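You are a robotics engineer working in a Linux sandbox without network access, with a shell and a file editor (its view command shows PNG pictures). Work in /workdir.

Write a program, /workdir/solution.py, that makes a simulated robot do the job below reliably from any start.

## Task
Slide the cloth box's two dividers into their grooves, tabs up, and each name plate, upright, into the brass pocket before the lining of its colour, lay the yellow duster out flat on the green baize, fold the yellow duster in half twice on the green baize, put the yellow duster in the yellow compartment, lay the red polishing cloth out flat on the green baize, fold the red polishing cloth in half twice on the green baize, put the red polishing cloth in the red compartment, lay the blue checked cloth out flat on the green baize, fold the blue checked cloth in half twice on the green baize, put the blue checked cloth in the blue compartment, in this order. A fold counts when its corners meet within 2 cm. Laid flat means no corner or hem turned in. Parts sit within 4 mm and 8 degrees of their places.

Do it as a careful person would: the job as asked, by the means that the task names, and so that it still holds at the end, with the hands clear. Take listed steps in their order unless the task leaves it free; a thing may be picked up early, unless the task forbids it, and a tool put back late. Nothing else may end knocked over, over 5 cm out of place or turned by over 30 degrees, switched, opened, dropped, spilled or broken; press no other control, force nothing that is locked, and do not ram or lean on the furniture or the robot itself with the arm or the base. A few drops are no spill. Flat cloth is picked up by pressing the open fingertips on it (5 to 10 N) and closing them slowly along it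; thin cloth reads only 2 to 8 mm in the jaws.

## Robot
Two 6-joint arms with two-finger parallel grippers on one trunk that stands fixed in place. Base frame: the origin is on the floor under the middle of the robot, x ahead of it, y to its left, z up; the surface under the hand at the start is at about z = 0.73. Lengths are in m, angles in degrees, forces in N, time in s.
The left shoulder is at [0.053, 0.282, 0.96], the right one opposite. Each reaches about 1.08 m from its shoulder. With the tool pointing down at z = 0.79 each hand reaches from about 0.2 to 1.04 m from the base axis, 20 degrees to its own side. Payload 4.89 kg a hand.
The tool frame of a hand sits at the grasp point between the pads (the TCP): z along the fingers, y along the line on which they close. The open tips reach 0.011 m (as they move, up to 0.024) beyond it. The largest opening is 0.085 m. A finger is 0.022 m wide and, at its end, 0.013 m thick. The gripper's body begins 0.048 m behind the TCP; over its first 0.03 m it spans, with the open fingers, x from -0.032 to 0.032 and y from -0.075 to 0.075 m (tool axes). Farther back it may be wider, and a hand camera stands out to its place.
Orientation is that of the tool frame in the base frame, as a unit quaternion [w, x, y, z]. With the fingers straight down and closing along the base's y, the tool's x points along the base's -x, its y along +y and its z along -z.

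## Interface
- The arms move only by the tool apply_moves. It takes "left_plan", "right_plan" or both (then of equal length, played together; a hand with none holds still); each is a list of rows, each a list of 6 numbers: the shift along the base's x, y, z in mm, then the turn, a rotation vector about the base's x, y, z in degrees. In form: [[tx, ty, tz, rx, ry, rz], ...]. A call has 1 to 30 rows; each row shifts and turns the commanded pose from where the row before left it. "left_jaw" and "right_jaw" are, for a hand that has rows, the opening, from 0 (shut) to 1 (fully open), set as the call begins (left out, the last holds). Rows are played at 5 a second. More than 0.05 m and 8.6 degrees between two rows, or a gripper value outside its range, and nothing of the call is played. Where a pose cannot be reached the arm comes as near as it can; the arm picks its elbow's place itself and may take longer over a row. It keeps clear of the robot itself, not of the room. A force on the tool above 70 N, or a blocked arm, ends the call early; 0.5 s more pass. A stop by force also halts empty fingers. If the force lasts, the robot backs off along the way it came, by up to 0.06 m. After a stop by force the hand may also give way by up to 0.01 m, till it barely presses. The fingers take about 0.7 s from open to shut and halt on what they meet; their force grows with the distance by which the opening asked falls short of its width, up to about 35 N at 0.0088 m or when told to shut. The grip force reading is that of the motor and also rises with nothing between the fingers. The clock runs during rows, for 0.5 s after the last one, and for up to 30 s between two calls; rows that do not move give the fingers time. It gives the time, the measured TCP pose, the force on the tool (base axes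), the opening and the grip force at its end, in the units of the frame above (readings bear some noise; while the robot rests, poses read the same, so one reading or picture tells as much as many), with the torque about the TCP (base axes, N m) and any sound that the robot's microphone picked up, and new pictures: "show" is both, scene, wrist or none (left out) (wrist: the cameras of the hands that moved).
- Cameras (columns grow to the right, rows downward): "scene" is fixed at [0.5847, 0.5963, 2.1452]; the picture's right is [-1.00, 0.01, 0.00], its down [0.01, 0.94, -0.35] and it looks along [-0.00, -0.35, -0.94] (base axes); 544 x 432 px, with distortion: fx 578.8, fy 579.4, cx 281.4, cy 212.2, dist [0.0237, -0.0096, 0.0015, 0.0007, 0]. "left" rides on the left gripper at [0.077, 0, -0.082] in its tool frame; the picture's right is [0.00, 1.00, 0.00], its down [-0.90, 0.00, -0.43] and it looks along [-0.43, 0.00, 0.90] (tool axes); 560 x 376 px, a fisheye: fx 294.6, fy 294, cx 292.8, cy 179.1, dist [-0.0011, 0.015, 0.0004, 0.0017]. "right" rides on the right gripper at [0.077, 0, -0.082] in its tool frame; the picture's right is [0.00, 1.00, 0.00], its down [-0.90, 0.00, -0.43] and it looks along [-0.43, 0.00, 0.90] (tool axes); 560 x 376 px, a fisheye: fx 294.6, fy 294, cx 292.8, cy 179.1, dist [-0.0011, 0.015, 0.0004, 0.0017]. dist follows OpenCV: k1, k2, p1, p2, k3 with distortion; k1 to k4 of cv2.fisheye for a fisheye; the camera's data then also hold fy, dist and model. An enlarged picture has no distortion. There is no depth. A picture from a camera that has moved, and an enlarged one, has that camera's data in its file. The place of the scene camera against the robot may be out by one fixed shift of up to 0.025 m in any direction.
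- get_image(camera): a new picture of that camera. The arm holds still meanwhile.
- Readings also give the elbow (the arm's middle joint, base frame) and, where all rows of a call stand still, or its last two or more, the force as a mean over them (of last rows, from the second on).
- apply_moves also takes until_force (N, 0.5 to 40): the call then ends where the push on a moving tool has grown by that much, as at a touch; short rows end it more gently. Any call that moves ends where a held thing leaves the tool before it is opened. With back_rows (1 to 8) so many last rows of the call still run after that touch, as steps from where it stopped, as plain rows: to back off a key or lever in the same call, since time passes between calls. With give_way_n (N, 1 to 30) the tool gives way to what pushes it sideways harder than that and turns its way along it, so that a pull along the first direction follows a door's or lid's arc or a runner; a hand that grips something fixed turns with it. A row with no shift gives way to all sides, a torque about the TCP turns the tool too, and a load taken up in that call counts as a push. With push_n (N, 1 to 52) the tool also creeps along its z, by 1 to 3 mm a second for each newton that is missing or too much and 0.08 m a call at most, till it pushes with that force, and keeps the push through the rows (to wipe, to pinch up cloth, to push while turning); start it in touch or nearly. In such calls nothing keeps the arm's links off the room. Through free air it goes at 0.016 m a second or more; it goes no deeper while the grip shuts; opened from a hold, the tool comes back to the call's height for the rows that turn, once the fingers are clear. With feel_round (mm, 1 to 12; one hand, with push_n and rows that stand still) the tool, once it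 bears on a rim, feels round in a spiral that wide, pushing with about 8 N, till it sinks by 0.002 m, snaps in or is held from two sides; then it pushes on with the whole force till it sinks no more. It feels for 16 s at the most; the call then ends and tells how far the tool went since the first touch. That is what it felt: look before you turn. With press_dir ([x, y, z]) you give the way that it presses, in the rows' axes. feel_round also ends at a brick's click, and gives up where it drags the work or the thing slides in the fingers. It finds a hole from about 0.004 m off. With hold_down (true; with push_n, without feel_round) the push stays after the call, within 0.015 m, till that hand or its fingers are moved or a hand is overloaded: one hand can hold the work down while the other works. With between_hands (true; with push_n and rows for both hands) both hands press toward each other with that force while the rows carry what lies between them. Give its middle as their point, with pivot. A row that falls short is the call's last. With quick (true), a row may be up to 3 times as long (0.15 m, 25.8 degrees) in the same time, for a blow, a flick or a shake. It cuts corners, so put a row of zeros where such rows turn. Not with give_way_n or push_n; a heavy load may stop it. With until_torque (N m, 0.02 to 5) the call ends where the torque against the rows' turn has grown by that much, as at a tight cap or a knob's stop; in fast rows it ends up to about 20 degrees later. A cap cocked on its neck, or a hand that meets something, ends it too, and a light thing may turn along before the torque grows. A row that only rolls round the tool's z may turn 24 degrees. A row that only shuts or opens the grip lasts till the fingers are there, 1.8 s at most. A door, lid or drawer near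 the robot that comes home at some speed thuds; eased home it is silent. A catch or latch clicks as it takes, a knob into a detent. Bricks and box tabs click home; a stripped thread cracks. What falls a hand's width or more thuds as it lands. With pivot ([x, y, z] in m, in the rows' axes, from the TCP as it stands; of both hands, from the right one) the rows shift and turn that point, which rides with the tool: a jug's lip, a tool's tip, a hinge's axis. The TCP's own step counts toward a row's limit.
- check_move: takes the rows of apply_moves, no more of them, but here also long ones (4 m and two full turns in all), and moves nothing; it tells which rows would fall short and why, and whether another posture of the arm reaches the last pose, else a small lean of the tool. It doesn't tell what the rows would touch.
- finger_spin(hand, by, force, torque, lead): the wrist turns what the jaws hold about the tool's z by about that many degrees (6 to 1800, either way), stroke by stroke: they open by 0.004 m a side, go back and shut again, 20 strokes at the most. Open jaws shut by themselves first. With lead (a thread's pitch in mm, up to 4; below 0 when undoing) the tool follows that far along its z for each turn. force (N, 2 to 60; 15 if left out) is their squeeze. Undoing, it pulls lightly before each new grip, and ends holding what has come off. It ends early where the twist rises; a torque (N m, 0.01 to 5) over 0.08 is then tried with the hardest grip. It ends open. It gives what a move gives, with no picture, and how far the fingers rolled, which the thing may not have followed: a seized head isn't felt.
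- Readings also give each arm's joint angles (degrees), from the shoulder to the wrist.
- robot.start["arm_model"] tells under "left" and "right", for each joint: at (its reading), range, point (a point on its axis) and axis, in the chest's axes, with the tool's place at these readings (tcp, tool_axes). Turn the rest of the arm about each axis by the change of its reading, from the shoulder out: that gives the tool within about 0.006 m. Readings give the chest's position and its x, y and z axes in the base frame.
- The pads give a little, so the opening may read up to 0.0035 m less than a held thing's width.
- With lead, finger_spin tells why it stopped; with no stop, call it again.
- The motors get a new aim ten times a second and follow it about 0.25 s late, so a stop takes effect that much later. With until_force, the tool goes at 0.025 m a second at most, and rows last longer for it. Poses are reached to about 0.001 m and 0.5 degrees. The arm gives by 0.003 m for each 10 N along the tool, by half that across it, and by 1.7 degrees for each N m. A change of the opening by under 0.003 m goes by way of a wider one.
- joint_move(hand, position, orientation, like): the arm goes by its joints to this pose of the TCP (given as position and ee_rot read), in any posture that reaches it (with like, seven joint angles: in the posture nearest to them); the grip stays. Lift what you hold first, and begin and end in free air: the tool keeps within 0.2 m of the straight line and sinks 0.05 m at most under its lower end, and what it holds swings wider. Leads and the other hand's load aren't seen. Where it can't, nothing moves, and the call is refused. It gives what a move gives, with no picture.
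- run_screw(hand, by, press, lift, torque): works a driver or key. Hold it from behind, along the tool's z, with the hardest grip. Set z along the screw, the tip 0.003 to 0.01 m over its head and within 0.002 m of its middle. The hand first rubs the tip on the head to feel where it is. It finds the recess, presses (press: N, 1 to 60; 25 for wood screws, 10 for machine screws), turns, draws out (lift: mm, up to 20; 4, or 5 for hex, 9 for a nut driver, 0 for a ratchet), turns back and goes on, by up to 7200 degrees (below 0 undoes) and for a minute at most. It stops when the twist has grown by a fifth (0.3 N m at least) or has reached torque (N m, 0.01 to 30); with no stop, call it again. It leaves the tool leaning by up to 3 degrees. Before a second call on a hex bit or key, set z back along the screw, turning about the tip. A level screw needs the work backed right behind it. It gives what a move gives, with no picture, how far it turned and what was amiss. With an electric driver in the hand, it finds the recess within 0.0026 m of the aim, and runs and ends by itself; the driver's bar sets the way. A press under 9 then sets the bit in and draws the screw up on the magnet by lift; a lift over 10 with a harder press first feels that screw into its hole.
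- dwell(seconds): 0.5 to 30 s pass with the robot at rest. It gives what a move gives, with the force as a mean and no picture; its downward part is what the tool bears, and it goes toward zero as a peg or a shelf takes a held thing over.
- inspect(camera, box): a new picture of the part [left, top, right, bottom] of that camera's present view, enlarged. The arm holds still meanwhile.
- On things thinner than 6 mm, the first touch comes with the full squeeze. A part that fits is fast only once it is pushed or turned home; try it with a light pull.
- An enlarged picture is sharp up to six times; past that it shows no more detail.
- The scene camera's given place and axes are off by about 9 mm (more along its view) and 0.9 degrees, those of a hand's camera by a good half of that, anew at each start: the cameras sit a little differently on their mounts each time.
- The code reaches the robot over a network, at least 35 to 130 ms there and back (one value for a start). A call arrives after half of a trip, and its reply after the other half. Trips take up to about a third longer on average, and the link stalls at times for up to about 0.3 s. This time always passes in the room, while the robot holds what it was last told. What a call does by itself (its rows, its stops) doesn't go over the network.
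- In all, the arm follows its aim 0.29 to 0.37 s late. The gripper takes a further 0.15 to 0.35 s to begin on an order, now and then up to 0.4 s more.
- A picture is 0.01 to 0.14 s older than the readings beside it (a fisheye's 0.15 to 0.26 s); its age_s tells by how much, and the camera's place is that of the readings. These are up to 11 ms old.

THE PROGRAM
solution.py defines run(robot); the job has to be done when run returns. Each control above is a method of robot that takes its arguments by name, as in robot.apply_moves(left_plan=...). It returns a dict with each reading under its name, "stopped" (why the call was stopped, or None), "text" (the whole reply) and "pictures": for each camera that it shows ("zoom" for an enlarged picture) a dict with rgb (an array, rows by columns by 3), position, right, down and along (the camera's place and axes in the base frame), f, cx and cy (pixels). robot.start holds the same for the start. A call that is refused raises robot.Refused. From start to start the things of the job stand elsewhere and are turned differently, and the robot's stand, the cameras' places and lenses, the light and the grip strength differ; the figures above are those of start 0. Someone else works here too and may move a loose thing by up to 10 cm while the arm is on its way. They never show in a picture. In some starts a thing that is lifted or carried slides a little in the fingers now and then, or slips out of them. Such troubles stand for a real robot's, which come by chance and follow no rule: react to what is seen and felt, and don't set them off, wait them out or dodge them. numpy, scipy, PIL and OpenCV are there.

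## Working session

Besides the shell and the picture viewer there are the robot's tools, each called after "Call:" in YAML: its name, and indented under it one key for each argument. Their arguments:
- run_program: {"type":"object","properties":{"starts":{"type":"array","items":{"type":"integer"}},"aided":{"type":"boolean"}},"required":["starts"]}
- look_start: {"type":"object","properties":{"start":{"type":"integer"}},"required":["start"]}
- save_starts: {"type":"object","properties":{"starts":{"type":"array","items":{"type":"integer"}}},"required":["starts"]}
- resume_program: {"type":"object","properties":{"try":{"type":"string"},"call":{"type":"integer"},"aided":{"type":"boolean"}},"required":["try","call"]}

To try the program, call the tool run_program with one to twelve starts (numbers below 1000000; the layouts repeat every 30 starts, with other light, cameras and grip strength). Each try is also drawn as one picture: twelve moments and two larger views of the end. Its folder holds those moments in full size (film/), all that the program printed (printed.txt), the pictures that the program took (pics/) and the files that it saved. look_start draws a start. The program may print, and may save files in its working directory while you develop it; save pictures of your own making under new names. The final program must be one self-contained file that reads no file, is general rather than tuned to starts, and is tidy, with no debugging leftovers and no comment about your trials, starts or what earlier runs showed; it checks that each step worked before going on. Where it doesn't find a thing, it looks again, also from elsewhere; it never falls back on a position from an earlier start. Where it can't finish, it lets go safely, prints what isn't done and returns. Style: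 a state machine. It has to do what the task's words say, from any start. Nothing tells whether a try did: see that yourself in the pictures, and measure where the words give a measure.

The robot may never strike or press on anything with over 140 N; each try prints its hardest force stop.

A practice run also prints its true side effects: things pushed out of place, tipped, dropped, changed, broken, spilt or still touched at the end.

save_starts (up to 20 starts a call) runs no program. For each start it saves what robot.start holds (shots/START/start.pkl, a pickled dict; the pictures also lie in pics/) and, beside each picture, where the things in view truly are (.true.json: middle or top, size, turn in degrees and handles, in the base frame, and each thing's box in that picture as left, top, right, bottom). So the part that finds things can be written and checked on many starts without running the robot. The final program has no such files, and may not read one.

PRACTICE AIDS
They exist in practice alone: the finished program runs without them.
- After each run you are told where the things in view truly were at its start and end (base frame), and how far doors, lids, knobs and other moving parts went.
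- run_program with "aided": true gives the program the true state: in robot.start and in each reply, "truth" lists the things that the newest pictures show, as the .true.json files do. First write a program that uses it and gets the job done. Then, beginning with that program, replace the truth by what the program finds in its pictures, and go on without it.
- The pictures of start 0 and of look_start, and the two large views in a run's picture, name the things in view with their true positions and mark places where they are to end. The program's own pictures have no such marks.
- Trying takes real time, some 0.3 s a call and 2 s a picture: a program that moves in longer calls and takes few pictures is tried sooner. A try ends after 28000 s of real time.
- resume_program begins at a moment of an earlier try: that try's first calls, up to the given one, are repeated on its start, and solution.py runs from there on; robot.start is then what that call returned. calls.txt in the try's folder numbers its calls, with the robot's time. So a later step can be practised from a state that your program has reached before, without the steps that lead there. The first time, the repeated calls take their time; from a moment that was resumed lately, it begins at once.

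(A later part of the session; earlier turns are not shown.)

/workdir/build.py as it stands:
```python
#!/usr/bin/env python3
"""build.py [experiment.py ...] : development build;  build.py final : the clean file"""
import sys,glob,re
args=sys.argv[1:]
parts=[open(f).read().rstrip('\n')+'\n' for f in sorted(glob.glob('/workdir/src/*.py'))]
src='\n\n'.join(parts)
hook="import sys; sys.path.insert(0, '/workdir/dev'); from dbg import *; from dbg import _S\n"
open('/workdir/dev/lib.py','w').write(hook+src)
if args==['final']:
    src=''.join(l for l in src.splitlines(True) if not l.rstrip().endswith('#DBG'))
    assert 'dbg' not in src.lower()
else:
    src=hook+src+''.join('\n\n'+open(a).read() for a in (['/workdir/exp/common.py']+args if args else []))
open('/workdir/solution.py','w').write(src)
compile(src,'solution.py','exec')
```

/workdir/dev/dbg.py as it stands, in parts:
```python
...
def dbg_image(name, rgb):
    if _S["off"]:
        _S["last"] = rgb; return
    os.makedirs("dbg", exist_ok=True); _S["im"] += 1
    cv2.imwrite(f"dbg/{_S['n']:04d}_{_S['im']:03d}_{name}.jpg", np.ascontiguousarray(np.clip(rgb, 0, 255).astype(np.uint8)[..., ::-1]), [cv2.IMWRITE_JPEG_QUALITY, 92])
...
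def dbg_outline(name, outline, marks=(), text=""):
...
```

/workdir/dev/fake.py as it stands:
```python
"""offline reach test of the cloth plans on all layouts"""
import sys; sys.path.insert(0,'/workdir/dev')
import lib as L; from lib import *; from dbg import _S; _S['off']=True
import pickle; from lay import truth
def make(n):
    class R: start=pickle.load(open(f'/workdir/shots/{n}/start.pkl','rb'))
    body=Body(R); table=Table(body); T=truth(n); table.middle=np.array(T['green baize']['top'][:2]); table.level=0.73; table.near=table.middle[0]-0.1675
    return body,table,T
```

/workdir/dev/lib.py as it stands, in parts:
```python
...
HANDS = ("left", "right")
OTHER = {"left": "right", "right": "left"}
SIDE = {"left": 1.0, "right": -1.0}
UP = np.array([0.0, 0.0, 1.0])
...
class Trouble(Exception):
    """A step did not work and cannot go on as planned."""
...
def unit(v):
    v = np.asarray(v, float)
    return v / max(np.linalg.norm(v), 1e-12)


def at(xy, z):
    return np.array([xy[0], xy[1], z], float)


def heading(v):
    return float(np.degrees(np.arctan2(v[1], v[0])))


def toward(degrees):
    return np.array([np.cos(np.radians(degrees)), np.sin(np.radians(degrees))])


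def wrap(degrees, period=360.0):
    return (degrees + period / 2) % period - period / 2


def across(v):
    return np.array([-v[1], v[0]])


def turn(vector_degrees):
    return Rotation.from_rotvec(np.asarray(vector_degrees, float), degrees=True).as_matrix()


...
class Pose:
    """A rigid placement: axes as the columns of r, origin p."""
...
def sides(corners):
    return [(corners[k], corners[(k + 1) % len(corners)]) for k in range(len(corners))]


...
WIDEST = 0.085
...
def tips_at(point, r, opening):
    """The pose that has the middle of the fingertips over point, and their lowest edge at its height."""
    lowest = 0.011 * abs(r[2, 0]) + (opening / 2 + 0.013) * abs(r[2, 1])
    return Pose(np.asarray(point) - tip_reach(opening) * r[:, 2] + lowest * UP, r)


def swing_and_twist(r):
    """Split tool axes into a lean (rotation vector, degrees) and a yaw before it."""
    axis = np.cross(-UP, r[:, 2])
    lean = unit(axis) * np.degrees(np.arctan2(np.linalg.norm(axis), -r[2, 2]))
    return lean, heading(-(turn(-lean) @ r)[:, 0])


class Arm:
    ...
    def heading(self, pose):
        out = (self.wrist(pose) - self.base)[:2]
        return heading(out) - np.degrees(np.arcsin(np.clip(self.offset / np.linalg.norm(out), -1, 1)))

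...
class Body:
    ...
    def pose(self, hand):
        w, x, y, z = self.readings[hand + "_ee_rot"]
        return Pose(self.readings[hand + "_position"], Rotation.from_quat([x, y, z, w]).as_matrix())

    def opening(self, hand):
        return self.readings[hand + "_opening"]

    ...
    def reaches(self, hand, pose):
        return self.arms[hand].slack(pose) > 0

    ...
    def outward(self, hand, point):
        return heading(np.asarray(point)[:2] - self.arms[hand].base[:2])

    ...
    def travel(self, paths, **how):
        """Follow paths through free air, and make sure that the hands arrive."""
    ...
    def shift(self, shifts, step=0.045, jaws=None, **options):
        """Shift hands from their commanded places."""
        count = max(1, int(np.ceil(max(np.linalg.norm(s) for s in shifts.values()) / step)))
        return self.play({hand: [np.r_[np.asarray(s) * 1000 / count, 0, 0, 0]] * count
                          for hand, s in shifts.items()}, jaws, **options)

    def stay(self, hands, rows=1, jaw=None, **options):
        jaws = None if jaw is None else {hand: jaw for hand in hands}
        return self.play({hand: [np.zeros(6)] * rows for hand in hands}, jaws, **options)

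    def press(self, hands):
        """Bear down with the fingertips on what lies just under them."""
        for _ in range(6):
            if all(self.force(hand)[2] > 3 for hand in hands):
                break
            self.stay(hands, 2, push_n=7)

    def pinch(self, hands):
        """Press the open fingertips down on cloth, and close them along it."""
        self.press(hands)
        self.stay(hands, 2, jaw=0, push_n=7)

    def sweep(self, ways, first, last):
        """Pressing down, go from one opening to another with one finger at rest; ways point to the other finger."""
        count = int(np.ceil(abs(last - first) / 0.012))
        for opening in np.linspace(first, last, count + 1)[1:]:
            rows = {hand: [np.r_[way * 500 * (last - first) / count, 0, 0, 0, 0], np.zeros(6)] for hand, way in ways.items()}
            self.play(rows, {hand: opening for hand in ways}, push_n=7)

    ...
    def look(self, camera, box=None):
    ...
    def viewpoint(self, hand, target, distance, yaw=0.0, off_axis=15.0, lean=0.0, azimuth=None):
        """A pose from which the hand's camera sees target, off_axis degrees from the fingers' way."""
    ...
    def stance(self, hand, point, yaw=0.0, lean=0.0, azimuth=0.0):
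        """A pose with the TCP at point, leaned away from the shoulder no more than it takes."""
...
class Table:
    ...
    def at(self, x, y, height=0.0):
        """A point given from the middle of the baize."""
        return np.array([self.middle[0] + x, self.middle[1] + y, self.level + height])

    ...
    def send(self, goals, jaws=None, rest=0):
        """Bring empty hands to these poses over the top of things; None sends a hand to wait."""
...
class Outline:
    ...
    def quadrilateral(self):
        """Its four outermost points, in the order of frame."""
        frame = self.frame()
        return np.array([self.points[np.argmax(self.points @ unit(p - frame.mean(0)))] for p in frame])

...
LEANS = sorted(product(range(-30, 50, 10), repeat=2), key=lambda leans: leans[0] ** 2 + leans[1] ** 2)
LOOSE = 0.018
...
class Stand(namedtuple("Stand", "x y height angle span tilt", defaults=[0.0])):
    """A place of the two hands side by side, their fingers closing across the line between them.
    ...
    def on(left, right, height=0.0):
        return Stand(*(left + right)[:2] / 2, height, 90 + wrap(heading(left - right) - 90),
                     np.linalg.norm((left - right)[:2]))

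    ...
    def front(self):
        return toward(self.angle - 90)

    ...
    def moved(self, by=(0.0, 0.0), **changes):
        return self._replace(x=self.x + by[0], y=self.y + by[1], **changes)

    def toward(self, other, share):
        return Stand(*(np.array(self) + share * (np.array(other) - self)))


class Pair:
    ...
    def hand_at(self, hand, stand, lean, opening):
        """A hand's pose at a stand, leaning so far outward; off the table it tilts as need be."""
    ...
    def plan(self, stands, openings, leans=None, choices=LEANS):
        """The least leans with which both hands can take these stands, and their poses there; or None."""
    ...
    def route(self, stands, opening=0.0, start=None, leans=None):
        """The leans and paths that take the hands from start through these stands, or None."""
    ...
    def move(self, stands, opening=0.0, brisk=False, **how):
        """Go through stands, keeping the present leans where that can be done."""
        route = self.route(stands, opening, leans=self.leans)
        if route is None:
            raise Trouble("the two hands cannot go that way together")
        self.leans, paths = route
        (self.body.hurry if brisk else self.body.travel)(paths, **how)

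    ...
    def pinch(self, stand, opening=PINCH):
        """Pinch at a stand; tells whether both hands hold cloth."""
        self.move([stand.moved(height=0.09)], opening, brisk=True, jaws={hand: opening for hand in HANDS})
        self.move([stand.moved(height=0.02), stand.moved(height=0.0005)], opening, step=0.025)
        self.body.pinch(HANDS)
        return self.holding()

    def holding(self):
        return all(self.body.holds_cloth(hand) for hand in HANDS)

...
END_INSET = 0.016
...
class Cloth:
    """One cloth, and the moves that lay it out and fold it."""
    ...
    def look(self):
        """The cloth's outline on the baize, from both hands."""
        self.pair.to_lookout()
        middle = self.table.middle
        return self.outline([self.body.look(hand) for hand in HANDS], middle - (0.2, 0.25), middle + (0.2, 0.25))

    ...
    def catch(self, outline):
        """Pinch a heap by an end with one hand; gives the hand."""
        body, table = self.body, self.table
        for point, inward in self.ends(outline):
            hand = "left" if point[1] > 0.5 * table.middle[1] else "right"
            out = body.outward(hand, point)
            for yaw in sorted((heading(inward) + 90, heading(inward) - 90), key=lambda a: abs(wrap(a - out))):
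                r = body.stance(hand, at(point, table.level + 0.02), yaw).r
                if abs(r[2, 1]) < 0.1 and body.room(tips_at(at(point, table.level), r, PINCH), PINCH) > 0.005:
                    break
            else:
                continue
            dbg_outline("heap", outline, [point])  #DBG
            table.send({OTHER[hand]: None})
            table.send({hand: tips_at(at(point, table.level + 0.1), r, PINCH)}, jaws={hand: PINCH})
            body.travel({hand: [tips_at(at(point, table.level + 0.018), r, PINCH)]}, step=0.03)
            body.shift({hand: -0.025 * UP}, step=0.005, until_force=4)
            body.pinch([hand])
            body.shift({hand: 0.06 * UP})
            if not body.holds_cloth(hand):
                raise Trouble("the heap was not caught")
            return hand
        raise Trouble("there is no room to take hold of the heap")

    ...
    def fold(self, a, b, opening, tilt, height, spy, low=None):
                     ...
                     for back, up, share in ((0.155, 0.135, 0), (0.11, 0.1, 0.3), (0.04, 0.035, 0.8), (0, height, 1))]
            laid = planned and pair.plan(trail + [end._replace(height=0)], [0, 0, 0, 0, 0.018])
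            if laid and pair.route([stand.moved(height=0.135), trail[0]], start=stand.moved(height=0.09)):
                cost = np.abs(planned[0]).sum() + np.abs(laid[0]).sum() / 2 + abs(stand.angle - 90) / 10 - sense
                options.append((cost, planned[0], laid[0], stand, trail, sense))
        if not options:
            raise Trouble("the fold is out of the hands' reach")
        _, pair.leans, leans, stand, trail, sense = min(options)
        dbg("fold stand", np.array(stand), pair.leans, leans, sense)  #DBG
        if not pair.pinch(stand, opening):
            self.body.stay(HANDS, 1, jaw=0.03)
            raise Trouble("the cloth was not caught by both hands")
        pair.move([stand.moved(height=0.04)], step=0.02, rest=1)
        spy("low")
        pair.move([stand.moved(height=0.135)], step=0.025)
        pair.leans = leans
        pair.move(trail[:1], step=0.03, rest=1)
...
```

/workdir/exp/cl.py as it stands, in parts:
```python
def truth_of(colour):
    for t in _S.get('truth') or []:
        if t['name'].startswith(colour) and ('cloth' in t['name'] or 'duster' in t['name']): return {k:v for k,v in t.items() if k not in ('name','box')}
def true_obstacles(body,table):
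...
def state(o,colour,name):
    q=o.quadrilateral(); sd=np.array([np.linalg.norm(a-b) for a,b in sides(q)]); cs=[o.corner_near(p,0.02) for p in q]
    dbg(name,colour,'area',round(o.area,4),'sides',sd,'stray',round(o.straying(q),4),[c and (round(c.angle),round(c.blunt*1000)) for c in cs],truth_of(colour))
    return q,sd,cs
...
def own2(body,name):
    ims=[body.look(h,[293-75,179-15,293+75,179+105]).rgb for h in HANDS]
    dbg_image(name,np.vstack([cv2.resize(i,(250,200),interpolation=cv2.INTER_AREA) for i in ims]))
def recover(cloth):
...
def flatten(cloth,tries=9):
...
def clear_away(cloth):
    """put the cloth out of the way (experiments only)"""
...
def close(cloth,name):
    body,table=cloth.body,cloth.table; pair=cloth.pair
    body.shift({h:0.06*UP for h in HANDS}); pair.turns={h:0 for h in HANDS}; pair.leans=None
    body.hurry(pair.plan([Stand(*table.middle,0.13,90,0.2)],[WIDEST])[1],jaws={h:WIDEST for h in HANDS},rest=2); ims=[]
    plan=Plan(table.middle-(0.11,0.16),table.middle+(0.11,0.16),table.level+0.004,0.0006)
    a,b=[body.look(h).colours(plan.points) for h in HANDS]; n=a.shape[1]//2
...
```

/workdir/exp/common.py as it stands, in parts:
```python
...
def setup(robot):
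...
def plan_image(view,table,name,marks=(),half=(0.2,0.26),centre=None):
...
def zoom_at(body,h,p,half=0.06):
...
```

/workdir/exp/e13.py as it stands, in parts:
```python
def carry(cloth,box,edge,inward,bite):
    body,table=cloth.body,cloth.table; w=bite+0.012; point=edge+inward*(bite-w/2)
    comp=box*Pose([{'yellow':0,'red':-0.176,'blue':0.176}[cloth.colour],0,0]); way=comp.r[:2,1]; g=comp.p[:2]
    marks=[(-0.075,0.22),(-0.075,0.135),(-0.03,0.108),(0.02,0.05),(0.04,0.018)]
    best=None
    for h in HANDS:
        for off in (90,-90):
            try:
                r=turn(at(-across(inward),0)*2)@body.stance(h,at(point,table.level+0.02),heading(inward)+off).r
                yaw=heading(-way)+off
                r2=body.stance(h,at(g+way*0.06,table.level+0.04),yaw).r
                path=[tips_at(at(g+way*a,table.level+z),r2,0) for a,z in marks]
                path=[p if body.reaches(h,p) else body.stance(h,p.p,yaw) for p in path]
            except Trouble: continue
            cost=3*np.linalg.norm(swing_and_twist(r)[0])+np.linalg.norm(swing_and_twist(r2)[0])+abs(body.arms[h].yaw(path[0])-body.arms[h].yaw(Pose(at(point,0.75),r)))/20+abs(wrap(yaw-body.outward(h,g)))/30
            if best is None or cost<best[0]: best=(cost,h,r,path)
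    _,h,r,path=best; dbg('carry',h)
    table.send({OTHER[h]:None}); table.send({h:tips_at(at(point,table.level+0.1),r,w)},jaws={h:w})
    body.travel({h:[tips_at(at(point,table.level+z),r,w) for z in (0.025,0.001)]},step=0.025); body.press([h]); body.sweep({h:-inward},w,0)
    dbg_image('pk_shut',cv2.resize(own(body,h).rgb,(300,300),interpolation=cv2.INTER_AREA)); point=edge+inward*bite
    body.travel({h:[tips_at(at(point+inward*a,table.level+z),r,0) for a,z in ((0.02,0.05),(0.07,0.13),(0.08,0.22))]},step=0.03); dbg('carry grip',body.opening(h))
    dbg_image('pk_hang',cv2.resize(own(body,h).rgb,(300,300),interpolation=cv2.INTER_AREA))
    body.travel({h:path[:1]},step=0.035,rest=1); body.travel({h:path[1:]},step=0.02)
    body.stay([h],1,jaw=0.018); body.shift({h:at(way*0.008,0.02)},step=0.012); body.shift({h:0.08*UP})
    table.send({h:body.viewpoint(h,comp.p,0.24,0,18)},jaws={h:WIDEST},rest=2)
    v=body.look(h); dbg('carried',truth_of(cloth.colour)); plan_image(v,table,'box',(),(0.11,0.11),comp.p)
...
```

View /workdir/v/b.png

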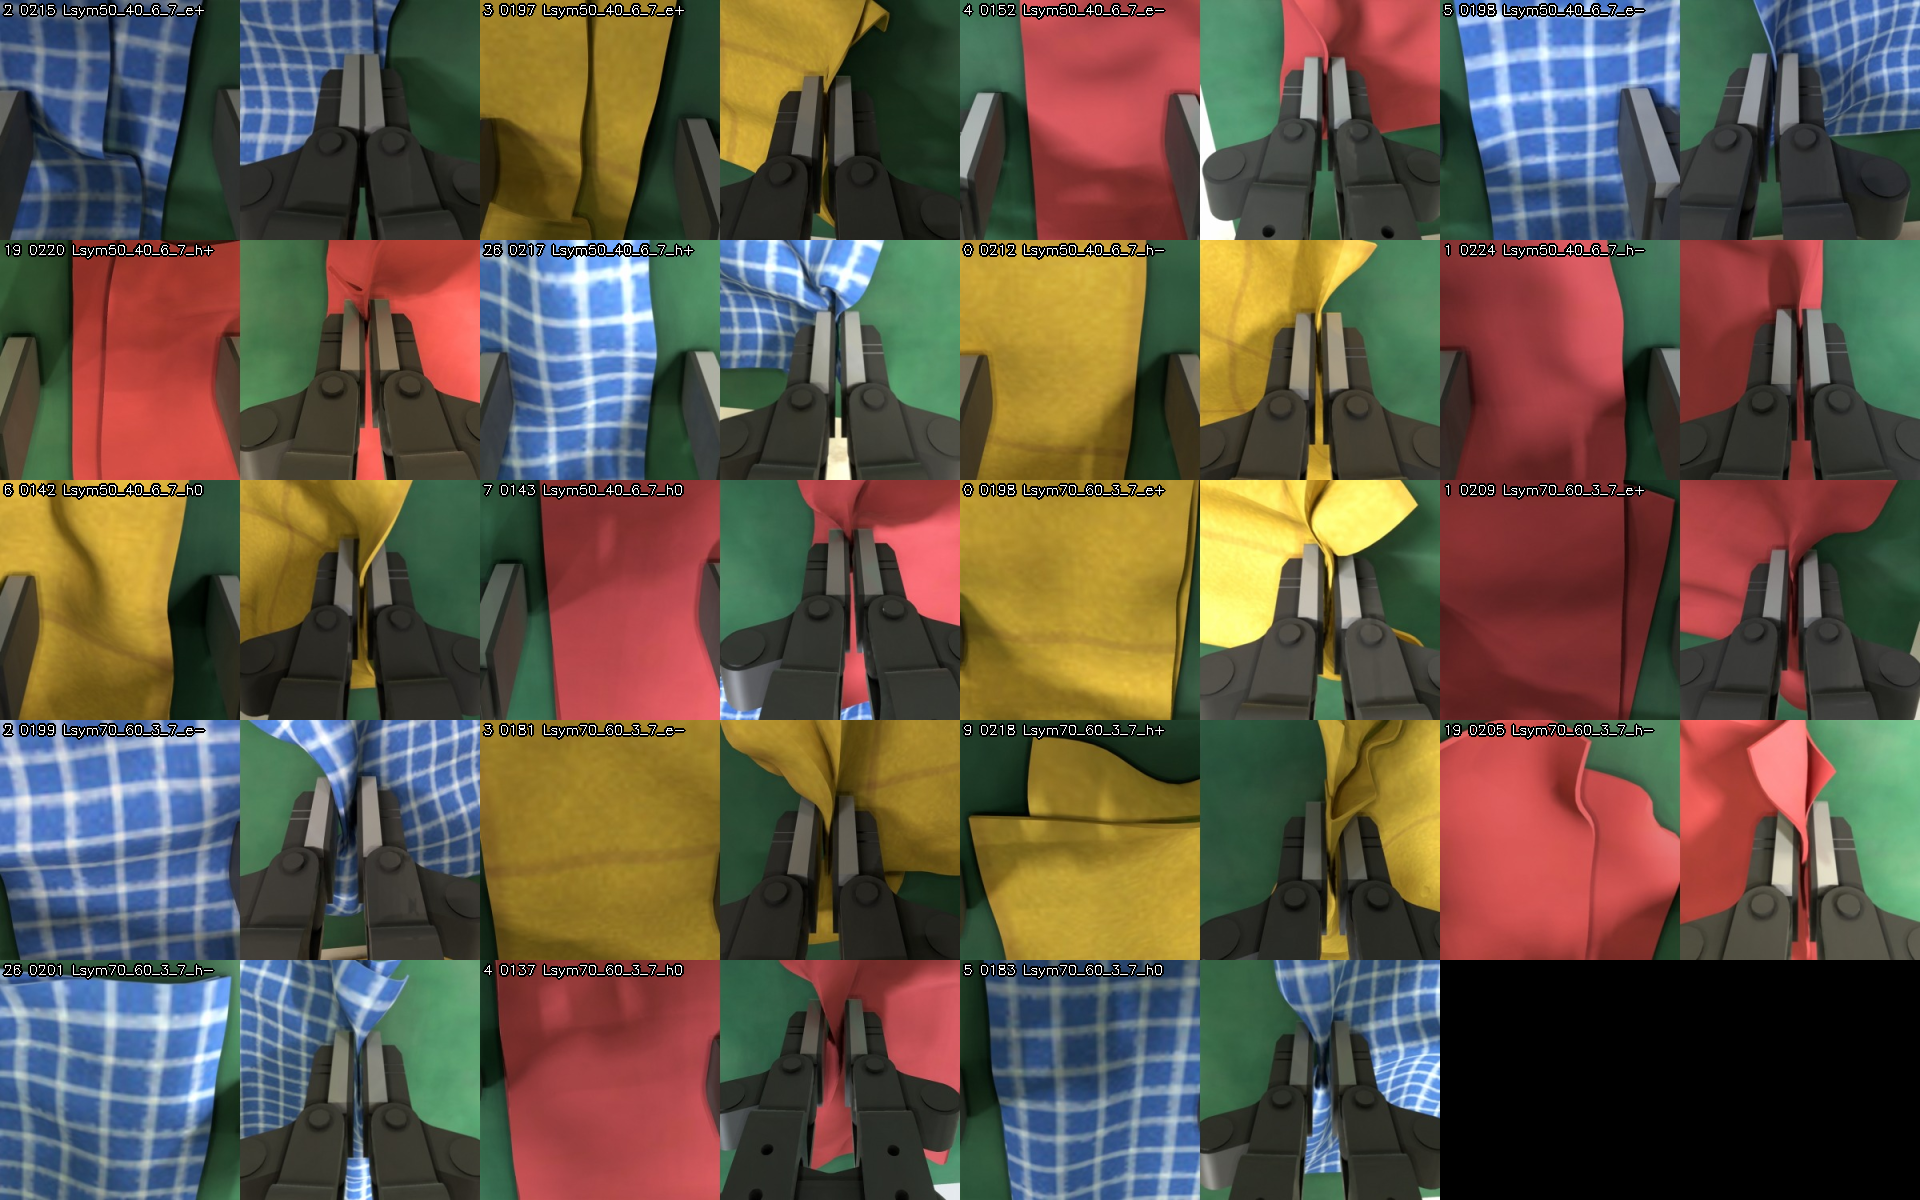

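View /workdir/v/a.png

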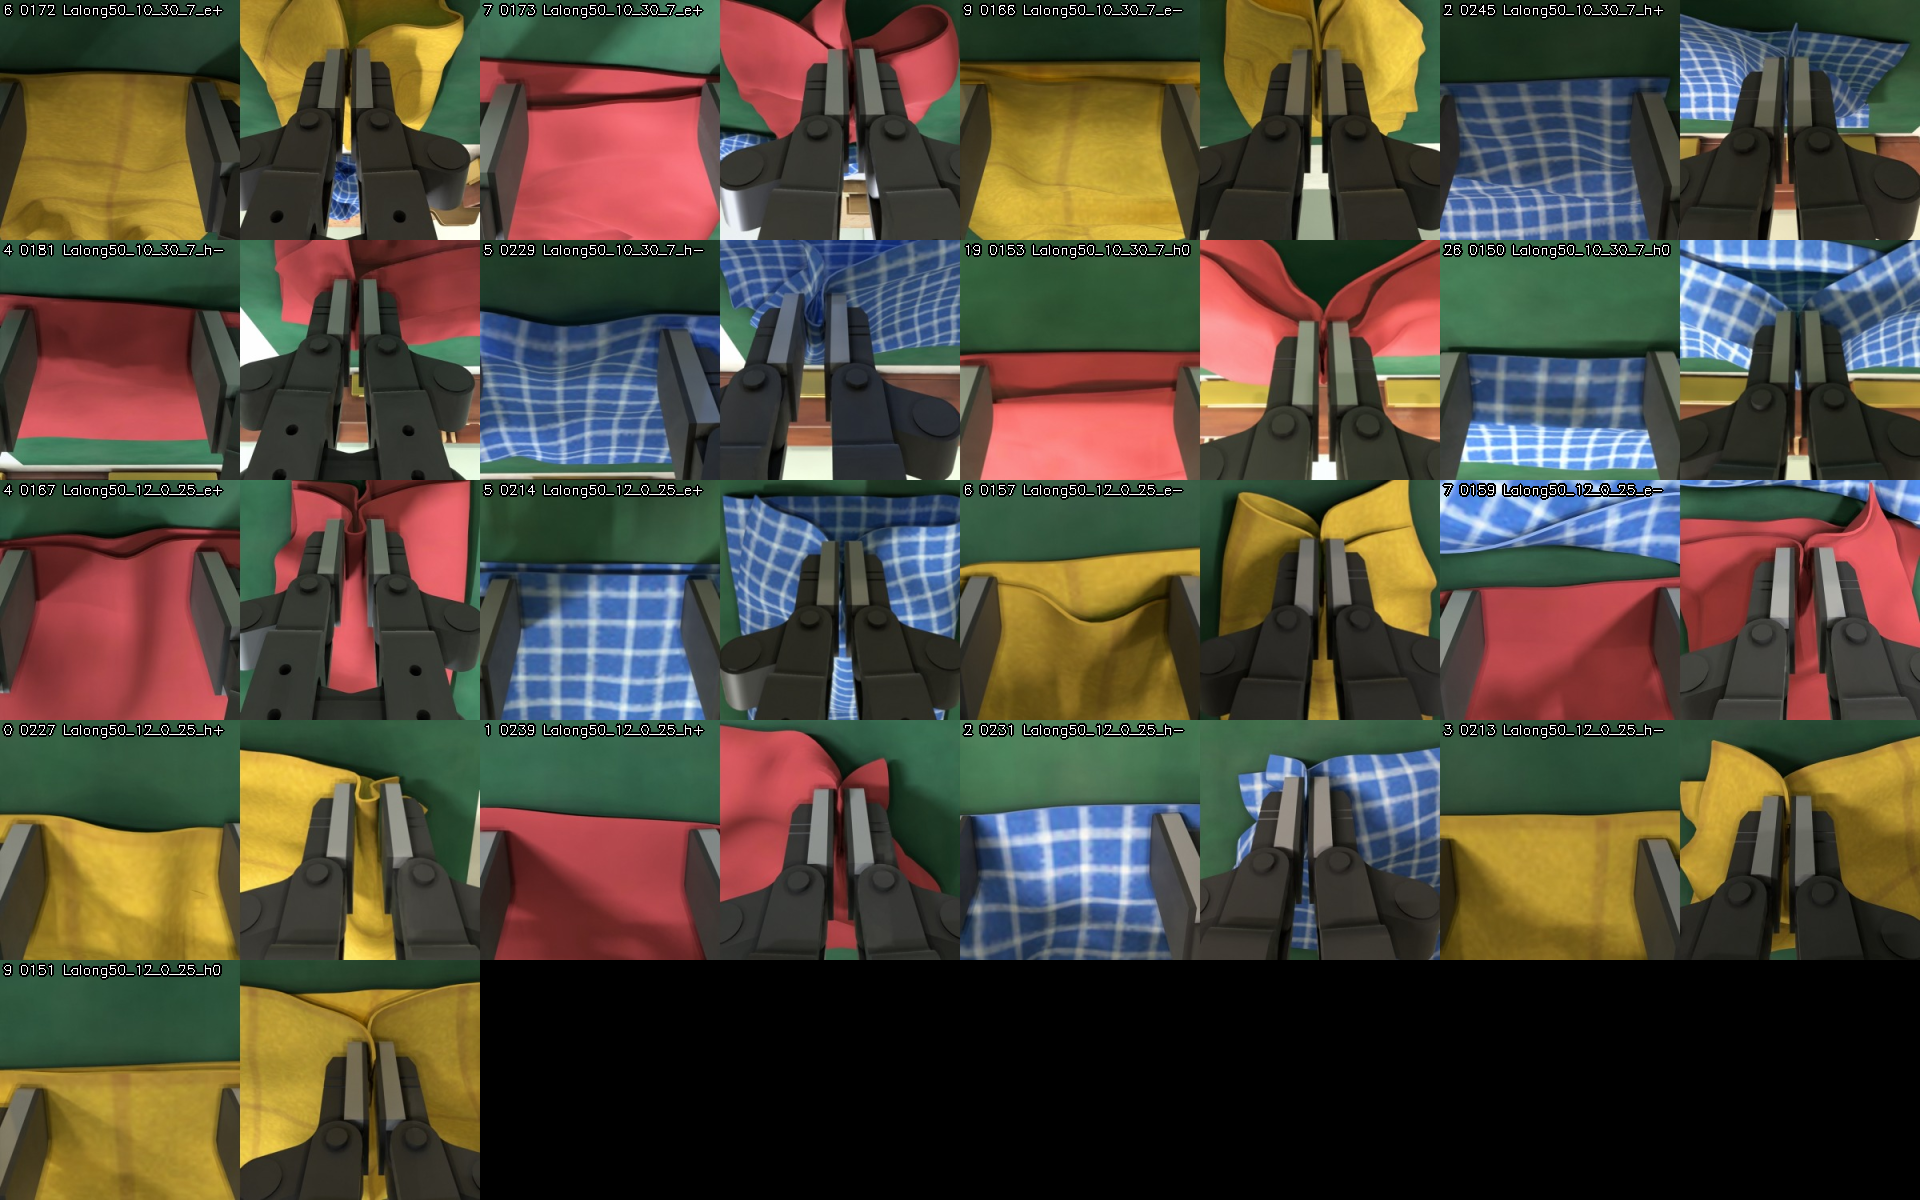

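```bash
cd /workdir; grep -h -B2 "FLAT" runs/019*/log.txt | grep state | cut -c1-150; grep -A14 -m1 "LAYER" runs/019_start1/log.txt | head -0; awk '/LAYER h0/{exit} {a[NR]=$0} END{for(i=NR-14;i<NR;i++)print a[i]}' runs/019_start1/log.txt | cut -c1-170
cat > exp/e15.py <<'E'
BITE=0.032; GAP=0.012; W=BITE+GAP
def go(cloth,first,jaws):
    pair=cloth.pair
    pair.move([first.moved(height=0.09)],W,brisk=True,jaws=jaws)
    pair.move([first.moved(height=0.02),first.moved(height=0.001)],W,step=0.025)
def fold_xx(cloth,a,b,land,bias,spy):
    """a, b: middles of two opposite hems"""
    body,table,pair=cloth.body,cloth.table,cloth.pair; x,y=table.middle
    stand=min((Stand.on(a,b),Stand.on(b,a)),key=lambda s:abs(s.angle-90)); stand=stand.moved(-bias*stand.front,span=stand.span-2*BITE)
    first=stand._replace(span=stand.span+W); pair.turns={'left':90,'right':-90}
    pl=pair.plan([first.moved(height=0.09),first,stand],[W,W,0],None,[(4,4)])
    end=Stand(x+0.05,y,0.004,90,stand.span)
    trail=[end.moved((-back,0),height=up) for back,up in ((0.155,0.14),(0.11,0.105),(0.04,0.04),(0,end.height))]
    laid=pl and pair.plan(trail,[0,0,0,0.018],None,sorted(LEANS,key=lambda l:(l[0]-land)**2+(l[1]-land)**2))
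    if not laid: raise Trouble('xx out of reach')
    dbg('fold stand',np.array(stand),laid[0]); pair.leans=pl[0]
    go(cloth,first,{h:W for h in HANDS}); body.press(HANDS); body.sweep({h:toward(stand.angle)*SIDE[h] for h in HANDS},W,0)
    if not pair.holding():
        body.stay(HANDS,1,jaw=0.03); raise Trouble('not caught')
    pair.move([stand.moved(height=0.03)],step=0.02); pair.leans=laid[0]
    pair.move([stand.moved(height=0.14)],step=0.025); pair.move(trail[:1],step=0.03,rest=1); spy('top')
    pair.move(trail[1:],step=0.02); spy('land')
    body.stay(HANDS,1,jaw=LOOSE); body.shift({h:np.array([0,0.04*SIDE[h],0.015]) for h in HANDS},step=0.013)
def fold_over(cloth,q,land,spy,short=0.0):
    """q: corners of the strip; carry one short end over to the other"""
    body,table,pair=cloth.body,cloth.table,cloth.pair; options=[]; pair.turns={h:0 for h in HANDS}
    ends=sorted(sides(q),key=lambda e:np.linalg.norm(e[0]-e[1]))[:2]
    for (a,b),(c,d) in (ends,ends[::-1]):
        way=unit(c+d-a-b); u=unit(b-a); v=unit(c-d)
        for swap in (1,-1):
            grip=Stand.on(*(a+u*0.014+way*BITE,b-u*0.014+way*BITE)[::swap])
            goal=Stand.on(*(d+v*0.014-way*(BITE+short),c-v*0.014-way*(BITE+short))[::swap])
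            goal=goal._replace(angle=grip.angle+wrap(goal.angle-grip.angle),span=grip.span); s=np.sign(grip.front@way)
            grip=grip._replace(tilt=4*s); first=grip.moved(-way*W/2)
            pl=abs(grip.angle-90)<125 and pair.plan([first.moved(height=0.09),first,grip],[W,W,0])
            for tilt in (land,land-15,land-30):
                arc=[grip.toward(goal,k)._replace(height=z,tilt=-s*tilt*t) for k,z,t in ((0.06,0.03,0),(0.25,0.065,0.2),(0.5,0.075,0.5),(0.75,0.055,0.8),(0.95,0.02,1),(1,0.005,1))]
                laid=pl and pair.plan(arc+[arc[-1].moved(way*0.04,height=0.02)],[0]*5+[LOOSE]*2,pl[0])
                if laid: options.append((np.abs(pl[0]).sum()+np.abs(laid[0]).sum()/2+land-tilt,pl[0],laid[0],first,arc,way,tilt)); break
    if not options: raise Trouble('over out of reach')
    _,pair.leans,leans,first,arc,way,tilt=min(options,key=lambda o:o[0]); dbg('fold stand',np.array(first),pair.leans,leans,tilt)
    go(cloth,first,{h:W for h in HANDS}); body.press(HANDS); body.sweep({h:-way for h in HANDS},W,0)
    if not pair.holding():
        body.stay(HANDS,1,jaw=0.03); raise Trouble('not caught')
    pair.leans=leans; pair.move(arc[:3],step=0.025,rest=1); spy('top'); pair.move(arc[3:],step=0.02); spy('land')
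    body.stay(HANDS,1,jaw=LOOSE); pair.move([arc[-1].moved(way*0.04,height=0.02)],LOOSE,step=0.013)
    return -way
def fold_xa(cloth,a,b,bias,spy):
    """a: middle of the spine, b: middle of the open hem"""
    body,table,pair=cloth.body,cloth.table,cloth.pair; x,y=table.middle
    u=unit(a-b); pa=a-u*END_INSET; options=[]
    for h,t in product(HANDS,(90,-90)):
        S=(lambda p:Stand.on(p,pa)) if h=='left' else (lambda p:Stand.on(pa,p))
        L=(lambda m,n:(m,n)) if h=='left' else (lambda m,n:(n,m))
        pb=b+u*BITE; pb=pb-S(pb).front*bias; p0=pb-u*W/2
        pair.turns={h:t,OTHER[h]:0}; first,stand=S(p0),S(pb)
        solo=[pair.hand_at(h,s,4,w) for s,w in ((first.moved(height=0.09),W),(first.moved(height=0.02),W),(first.moved(height=0.001),W))]
        choices=sorted([L(m,n) for m in (20,30,40,50) for n in (0,10,20)],key=lambda l:l[0]+l[1])
        pl=all(solo) and pair.plan([stand,stand],[0,0.05],None,choices)
        end=Stand(x+0.05,y,0.008,90,stand.span)
        trail=[end.moved((-back,0),height=up) for back,up in ((0.155,0.145),(0.11,0.11),(0.04,0.045),(0,0.008))]
        laid=pl and pair.plan(trail,[0,0,0,0.018],None,[L(m,n) for m in (40,30,50) for n in (10,0,20,30)])
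        if laid and pair.route([stand.moved(height=0.14),trail[0]],start=stand.moved(height=0.09),leans=laid[0]):
            options.append((sum(pl[0])+abs(wrap(body.arms[h].yaw(solo[0])-body.outward(h,p0)))/20,h,t,solo,stand,pl[0],laid[0],trail))
    if not options: raise Trouble('xa out of reach')
    _,h,t,solo,stand,pair.leans,leans,trail=min(options,key=lambda o:o[0]); g=OTHER[h]; pair.turns={h:t,g:0}; dbg('fold stand',h,t,np.array(stand),pair.leans,leans)
    lean=dict(zip(HANDS,pair.leans))
    table.send({g:None}); table.send({h:solo[0]},jaws={h:W}); body.travel({h:solo[1:]},step=0.025); body.press([h]); body.sweep({h:-u},W,0)
    body.travel({h:[pair.hand_at(h,stand.moved(height=0.004),l,0) for l in (4,lean[h])]})
    table.send({g:pair.hand_at(g,stand.moved(height=0.09,span=stand.span+0.08),lean[g],0.05)},jaws={g:0.05})
    body.travel({g:[pair.hand_at(g,stand.moved(height=z,span=stand.span+d),lean[g],0.05) for z,d in ((0.02,0.01),(0.0015,0))]},step=0.025); body.pinch([g])
    if not pair.holding():
        body.stay(HANDS,1,jaw=0.03); raise Trouble('not caught')
    pair.move([stand.moved(height=0.04)],step=0.02); pair.leans=leans; pair.move([stand.moved(height=0.14)],step=0.025); pair.move(trail[:1],step=0.03,rest=1); spy('top')
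    pair.move(trail[1:],step=0.02); spy('land')
    body.stay(HANDS,1,jaw=LOOSE); body.shift({h:np.array([0,0.04*SIDE[h],0.015]),g:np.array([0.03,0,0.025])},step=0.013)
    return np.array([1.0,0])
def carry(cloth,box,edge,inward,bite,land):
    body,table=cloth.body,cloth.table; w=bite+0.012; point=edge+inward*(bite-w/2)
    comp=box*Pose([{'yellow':0,'red':-0.176,'blue':0.176}[cloth.colour],0,0]); way=comp.r[:2,1]; g=comp.p[:2]
    marks=[(-0.075,0.22),(-0.075,0.125),(-0.035,0.098),(0.015,0.045),(0.036,0.016)]
    best=None
    for h in HANDS:
        for off in (90,-90):
            try:
                r=turn(at(-across(inward),0)*4)@body.stance(h,at(point,table.level+0.02),heading(inward)+off).r
                yaw=heading(-way)+off
                r2=body.stance(h,at(g+way*0.06,table.level+0.04),yaw).r
                path=[tips_at(at(g+way*a,table.level+z),r2,0) for a,z in marks]
                path=[p if body.reaches(h,p) else body.stance(h,p.p,yaw) for p in path]
            except Trouble: continue
            cost=3*np.linalg.norm(swing_and_twist(r)[0])+np.linalg.norm(swing_and_twist(r2)[0])+abs(body.arms[h].yaw(path[0])-body.arms[h].yaw(Pose(at(point,0.75),r)))/20+abs(wrap(yaw-body.outward(h,g)))/30
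            if best is None or cost<best[0]: best=(cost,h,r,path)
    _,h,r,path=best; dbg('carry',h,swing_and_twist(path[-1].r))
    table.send({OTHER[h]:None}); table.send({h:tips_at(at(point,table.level+0.1),r,w)},jaws={h:w})
    body.travel({h:[tips_at(at(point,table.level+z),r,w) for z in (0.025,0.001)]},step=0.025); body.press([h]); body.sweep({h:-inward},w,0)
    point=edge+inward*bite
    body.travel({h:[tips_at(at(point+inward*a,table.level+z),r,0) for a,z in ((0.02,0.05),(0.07,0.13),(0.08,0.22))]},step=0.03); dbg('carry grip',body.opening(h))
    try: dbg_image('pk_hang',cv2.resize(zoom_at(body,OTHER[h],body.pose(h).p-0.09*UP,0.11).rgb,(420,300),interpolation=cv2.INTER_AREA))
    except Exception as e: dbg('nozoom',e)
    body.travel({h:path[:1]},step=0.035,rest=1); body.travel({h:path[1:]},step=0.02)
    body.stay([h],1,jaw=0.018); body.shift({h:at(way*0.012,0.025)},step=0.012); body.shift({h:0.08*UP})
    table.send({h:body.viewpoint(h,comp.p,0.24,0,18)},jaws={h:WIDEST},rest=2)
    v=body.look(h); dbg('carried',truth_of(cloth.colour)); plan_image(v,table,'box',(),(0.11,0.11),comp.p)
def middle_of(o,u):
    mid=o.quadrilateral().mean(0); on=o.points[np.abs((o.points-mid)@across(u))<0.012]; d=(on-mid)@u
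    return mid+u*np.median(d[d>0]),mid+u*np.median(d[d<0])
def run(robot):
    body,table=setup(robot); box,T=true_obstacles(body,table); S=start_number(); I=[0,1,2,3,4,5,6,7,8,9,19,26].index(S)
    for k,colour in enumerate((('yellow','red'),('red','blue'),('blue','yellow'))[I%3]):
      try:
        cloth=Cloth(colour,body,table); cloth.rng=np.random.default_rng(S*3+k+300)
        q=flatten(cloth).quadrilateral()
        V=('over','xa')[(I//3+k)%2]; dbg('VARIANT',colour,V)
        fold_xx(cloth,q[[0,1]].mean(0),q[[2,3]].mean(0),40,0.011,lambda n:own2(body,f'a{n}'))
        close(cloth,'k1'); o=cloth.look(); q,_,_=state(o,colour,'fold1'); dbg_outline('fold1',o,[],f'{S} {V}')
        spy=lambda n:own2(body,f'b{V}{n}')
        if V=='over': spine=fold_over(cloth,q,40,spy)
        else: spine=fold_xa(cloth,*middle_of(o,unit(q[[1,2]].mean(0)-q[[0,3]].mean(0))),0.011,spy)
        close(cloth,'k2'+V); o=cloth.look(); q,_,_=state(o,colour,'fold2'); dbg_outline('fold2',o,[],f'{S} {V}')
        a,b=max(sides(q),key=lambda e:(e[0]+e[1])@spine); u=across(unit(b-a)); u*=np.sign(u@spine)
        carry(cloth,box,middle_of(o,u)[0],-u,0.032,0)
      except Trouble as e:
        dbg('FAILED',e)
        try:
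            recover(cloth)
            if k==0: clear_away(cloth)
        except Trouble as e: return dbg('GAVE UP',e)
E
python3 build.py exp/cl.py exp/e15.py
cat > dev/t_fold.py <<'E'
from fake import *
exec(open('/workdir/exp/cl.py').read()); exec(open('/workdir/exp/e15.py').read())
class Stop(Exception): pass
for n in range(30):
    body,table,T=make(n)
    start_number=lambda:n
    true_obstacles(body,table); c=Cloth('red',body,table); out=[]
    dbg=L.dbg=lambda *a: out.append(str([round(x[3]) if isinstance(x,np.ndarray) else x for x in a[1:]]))
    def stop(*a,**k): raise Stop
    c.pair.pinch=c.pair.move=table.send=stop; m=table.middle; a,b=m+(0.0675,0),m-(0.0675,0)
    q=m+np.array([(-0.0675,-0.135),(0.0675,-0.135),(0.0675,0.135),(-0.0675,0.135)])
    for f in (lambda:fold_xx(c,m-(0,0.136),m+(0,0.136),40,0.011,None),lambda:fold_over(c,q,40,None),lambda:fold_xa(c,a,b,0.011,None)):
        try: f()
        except Stop: pass
        except Trouble as e: out.append('NO')
    print(n,m,*out)
E
cd dev; time python3 t_fold.py
```

```text
[c71 t122 r273] state yellow area 0.0746 sides [0.2741 0.265  0.275  0.27  ] stray 0.0056 [(91, 2), (91, 3), (85, 3), (89, 4)] {'centre': [0.627, 0.03
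[c81 t135 r331] state red area 0.0741 sides [0.27   0.266  0.2731 0.269 ] stray 0.0045 [(93, 2), (89, 4), (85, 5), (91, 1)] {'centre': [0.623, -0.113,
[c63 t109 r248] state red area 0.0729 sides [0.2628 0.2678 0.2672 0.2652] stray 0.0096 [(93, 2), (97, 7), (87, 3), (94, 1)] {'centre': [0.664, -0.077,
[c91 t161 r441] state blue area 0.0746 sides [0.276 0.267 0.275 0.266] stray 0.0052 [(94, 1), (91, 2), (85, 2), (91, 3)] {'centre': [0.56, -0.061, 0.7
[c57 t92 r235] state blue area 0.0749 sides [0.278 0.27  0.273 0.273] stray 0.0083 [(90, 1), (82, 4), (88, 4), (92, 1)] {'centre': [0.57, -0.254, 0.73
[c76 t129 r369] state yellow area 0.0739 sides [0.273  0.269  0.2751 0.264 ] stray 0.0055 [(90, 1), (92, 3), (87, 3), (92, 4)] {'centre': [0.477, 0.34
[c50 t80 r220] state red area 0.0728 sides [0.2693 0.2642 0.2691 0.2662] stray 0.0065 [(88, 4), (87, 4), (89, 2), (91, 2)] {'centre': [0.512, 0.08, 0.
[c92 t155 r407] state blue area 0.0753 sides [0.274 0.273 0.273 0.272] stray 0.0043 [(90, 4), (86, 3), (85, 4), (90, 2)] {'centre': [0.526, 0.09, 0.73
[c51 t90 r194] state yellow area 0.0729 sides [0.273  0.2581 0.271  0.2621] stray 0.0103 [(139, 0), (83, 4), (89, 7), (91, 1)] {'centre': [0.519, -0.0
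[c50 t86 r247] state red area 0.0704 sides [0.2595 0.2562 0.2719 0.2611] stray 0.0124 [(91, 2), (109, 2), (89, 3), (92, 2)] {'centre': [0.666, 0.027, 
[c63 t103 r240] state yellow area 0.0724 sides [0.2687 0.2648 0.2731 0.2702] stray 0.0082 [(93, 1), (97, 2), (85, 2), (87, 3)] {'centre': [0.568, 0.02
[c163 t251 r613]   look left
[c164 t251 r615]   look right
[c165 t254 r617]   mv  L6 [0.5743 0.2529 0.9797] F[-0.2, 0.1, 0.2] T[-0.02, 0.01, 0.0] w85.2 {'quick': True} 
[c166 t256 r618]   mv  R3 [ 0.5613 -0.1158  0.855 ] F[0.5, 0.8, -0.3] T[-0.01, 0.01, 0.0] w44.4 {'quick': True} 
[c167 t257 r620]   mv  R5 [ 0.5597 -0.1171  0.7541] F[-0.2, -0.3, -0.1] T[0.03, -0.01, 0.02] w44.4  
[c168 t258 r622]   mv  R2 [ 0.56   -0.1171  0.7531] F[-0.47, -0.04, 5.5] T[0.0, 0.12, -0.16] w44.4 {'push_n': 7} 
[c169 t258 r624]   look right
[c170 t260 r627]   mv  R2 [ 0.566  -0.1169  0.7547] F[0.7, 0.8, 9.2] T[0.02, -0.08, 0.01] w31.2 {'push_n': 7} 
[c171 t262 r629]   mv  R2 [ 0.5705 -0.1168  0.7556] F[-0.4, -1.1, 8.8] T[0.02, -0.12, -0.03] w21.8 {'push_n': 7} 
[c172 t263 r633]   mv  R2 [ 0.5764 -0.1162  0.7562] F[-1.2, -1.0, 8.9] T[-0.03, -0.01, 0.04] w8.3 {'push_n': 7} 
[c173 t265 r638]   mv  R2 [ 0.5811 -0.1161  0.7562] F[-2.6, 0.2, 6.3] T[0.03, 0.07, 0.01] w2.2 {'push_n': 7} 
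[c174 t266 r641]   mv  R2 [ 0.5811 -0.1165  0.7943] F[0.7, -0.1, -0.3] T[0.0, 0.0, -0.03] w2.2  
[c175 t267 r643]   mv  R1 [ 0.5811 -0.1164  0.7942] F[0.11, 0.13, -0.15] T[0.03, -0.03, 0.0] w2.2  
[c176 t267 r645]   look right
0 [0.618 0.04 ] [90, (40, 40)] [0, (10, 10), (10, 20), 40] ['right', 90, -7, (10, 20), (10, 40)]
1 [ 0.618 -0.11 ] [90, (40, 40)] [0, (0, 20), (10, 20), 40] ['right', -90, -7, (10, 20), (10, 40)]
2 [ 0.568 -0.06 ] [90, (40, 40)] [0, (10, 10), (10, 20), 40] ['left', -90, 187, (20, 10), (40, 10)]
3 [0.467 0.34 ] [90, (40, 40)] NO ['right', 90, -7, (10, 20), (10, 40)]
4 [0.517 0.09 ] [90, (40, 40)] [180, (10, 10), (10, 10), 40] ['right', 90, -7, (0, 30), (10, 40)]
5 [0.518 0.09 ] [90, (40, 40)] [180, (10, 10), (10, 10), 40] ['right', 90, -7, (0, 30), (10, 40)]
6 [ 0.518 -0.06 ] [90, (40, 40)] [0, (10, 10), (10, 20), 40] ['left', -90, 187, (20, 10), (40, 10)]
7 [0.667 0.04 ] [90, (40, 40)] [0, (10, 10), (10, 20), 40] ['right', 90, -7, (0, 30), (10, 40)]
8 [0.518 0.09 ] [90, (40, 40)] [180, (10, 10), (10, 10), 40] ['right', 90, -7, (0, 30), (10, 40)]
9 [0.567 0.04 ] [90, (40, 40)] [0, (10, 10), (20, 0), 40] ['right', 90, -7, (10, 20), (10, 40)]
10 [0.518 0.09 ] [90, (40, 40)] [180, (10, 10), (10, 10), 40] ['right', 90, -7, (0, 30), (10, 40)]
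11 [ 0.467 -0.06 ] [90, (40, 40)] [0, (10, 10), (10, 20), 40] ['left', -90, 187, (20, 10), (40, 10)]
12 [ 0.518 -0.06 ] [90, (40, 40)] [0, (10, 10), (10, 20), 40] ['left', -90, 187, (20, 10), (40, 10)]
13 [ 0.618 -0.01 ] [90, (40, 40)] [0, (10, 10), (10, 20), 40] ['left', -90, 187, (20, 10), (30, 10)]
14 [ 0.568 -0.16 ] [90, (40, 40)] [180, (10, 10), (10, 20), 40] ['right', 90, -7, (10, 20), (10, 40)]
15 [ 0.518 -0.01 ] [90, (40, 40)] [0, (10, 10), (10, 20), 40] ['left', -90, 187, (20, 10), (30, 10)]
16 [ 0.618 -0.01 ] [90, (40, 40)] [0, (10, 10), (10, 20), 40] ['left', -90, 187, (20, 10), (30, 10)]
17 [ 0.618 -0.11 ] [90, (40, 40)] [0, (0, 20), (10, 20), 40] ['right', -90, -7, (10, 20), (10, 40)]
18 [ 0.617 -0.01 ] [90, (40, 40)] [0, (10, 10), (10, 20), 40] ['left', -90, 187, (20, 10), (30, 10)]
19 [ 0.668 -0.06 ] [90, (40, 40)] [0, (0, 20), (10, 20), 40] ['right', -90, -7, (10, 20), (10, 40)]
20 [ 0.618 -0.01 ] [90, (40, 40)] [0, (10, 10), (10, 20), 40] ['left', -90, 187, (20, 10), (30, 10)]
21 [0.618 0.04 ] [90, (40, 40)] [0, (10, 10), (10, 20), 40] ['right', 90, -7, (0, 30), (10, 40)]
22 [ 0.518 -0.06 ] [90, (40, 40)] [0, (10, 10), (10, 20), 40] ['left', -90, 187, (20, 10), (40, 10)]
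23 [ 0.518 -0.06 ] [90, (40, 40)] [0, (10, 10), (10, 20), 40] ['left', -90, 187, (20, 10), (40, 10)]
24 [ 0.568 -0.01 ] [90, (40, 40)] [0, (10, 10), (10, 20), 40] ['left', -90, 187, (20, 10), (30, 10)]
25 [0.517 0.04 ] [90, (40, 40)] [0, (10, 10), (0, 30), 40] ['right', 90, -7, (0, 30), (10, 40)]
26 [ 0.568 -0.26 ] [90, (40, 40)] [180, (20, 10), (30, 0), 40] ['right', 90, -7, (0, 30), (10, 40)]
27 [ 0.618 -0.01 ] [90, (40, 40)] [0, (10, 10), (10, 20), 40] ['left', -90, 187, (20, 10), (30, 10)]
28 [ 0.517 -0.01 ] [90, (40, 40)] [180, (10, 10), (30, 0), 40] ['left', -90, 187, (20, 10), (30, 10)]
29 [ 0.517 -0.01 ] [90, (40, 40)] [0, (10, 10), (10, 20), 40] ['left', -90, 187, (20, 10), (30, 10)]
real	0m32.450s
user	0m31.522s
sys	0m0.430s
```

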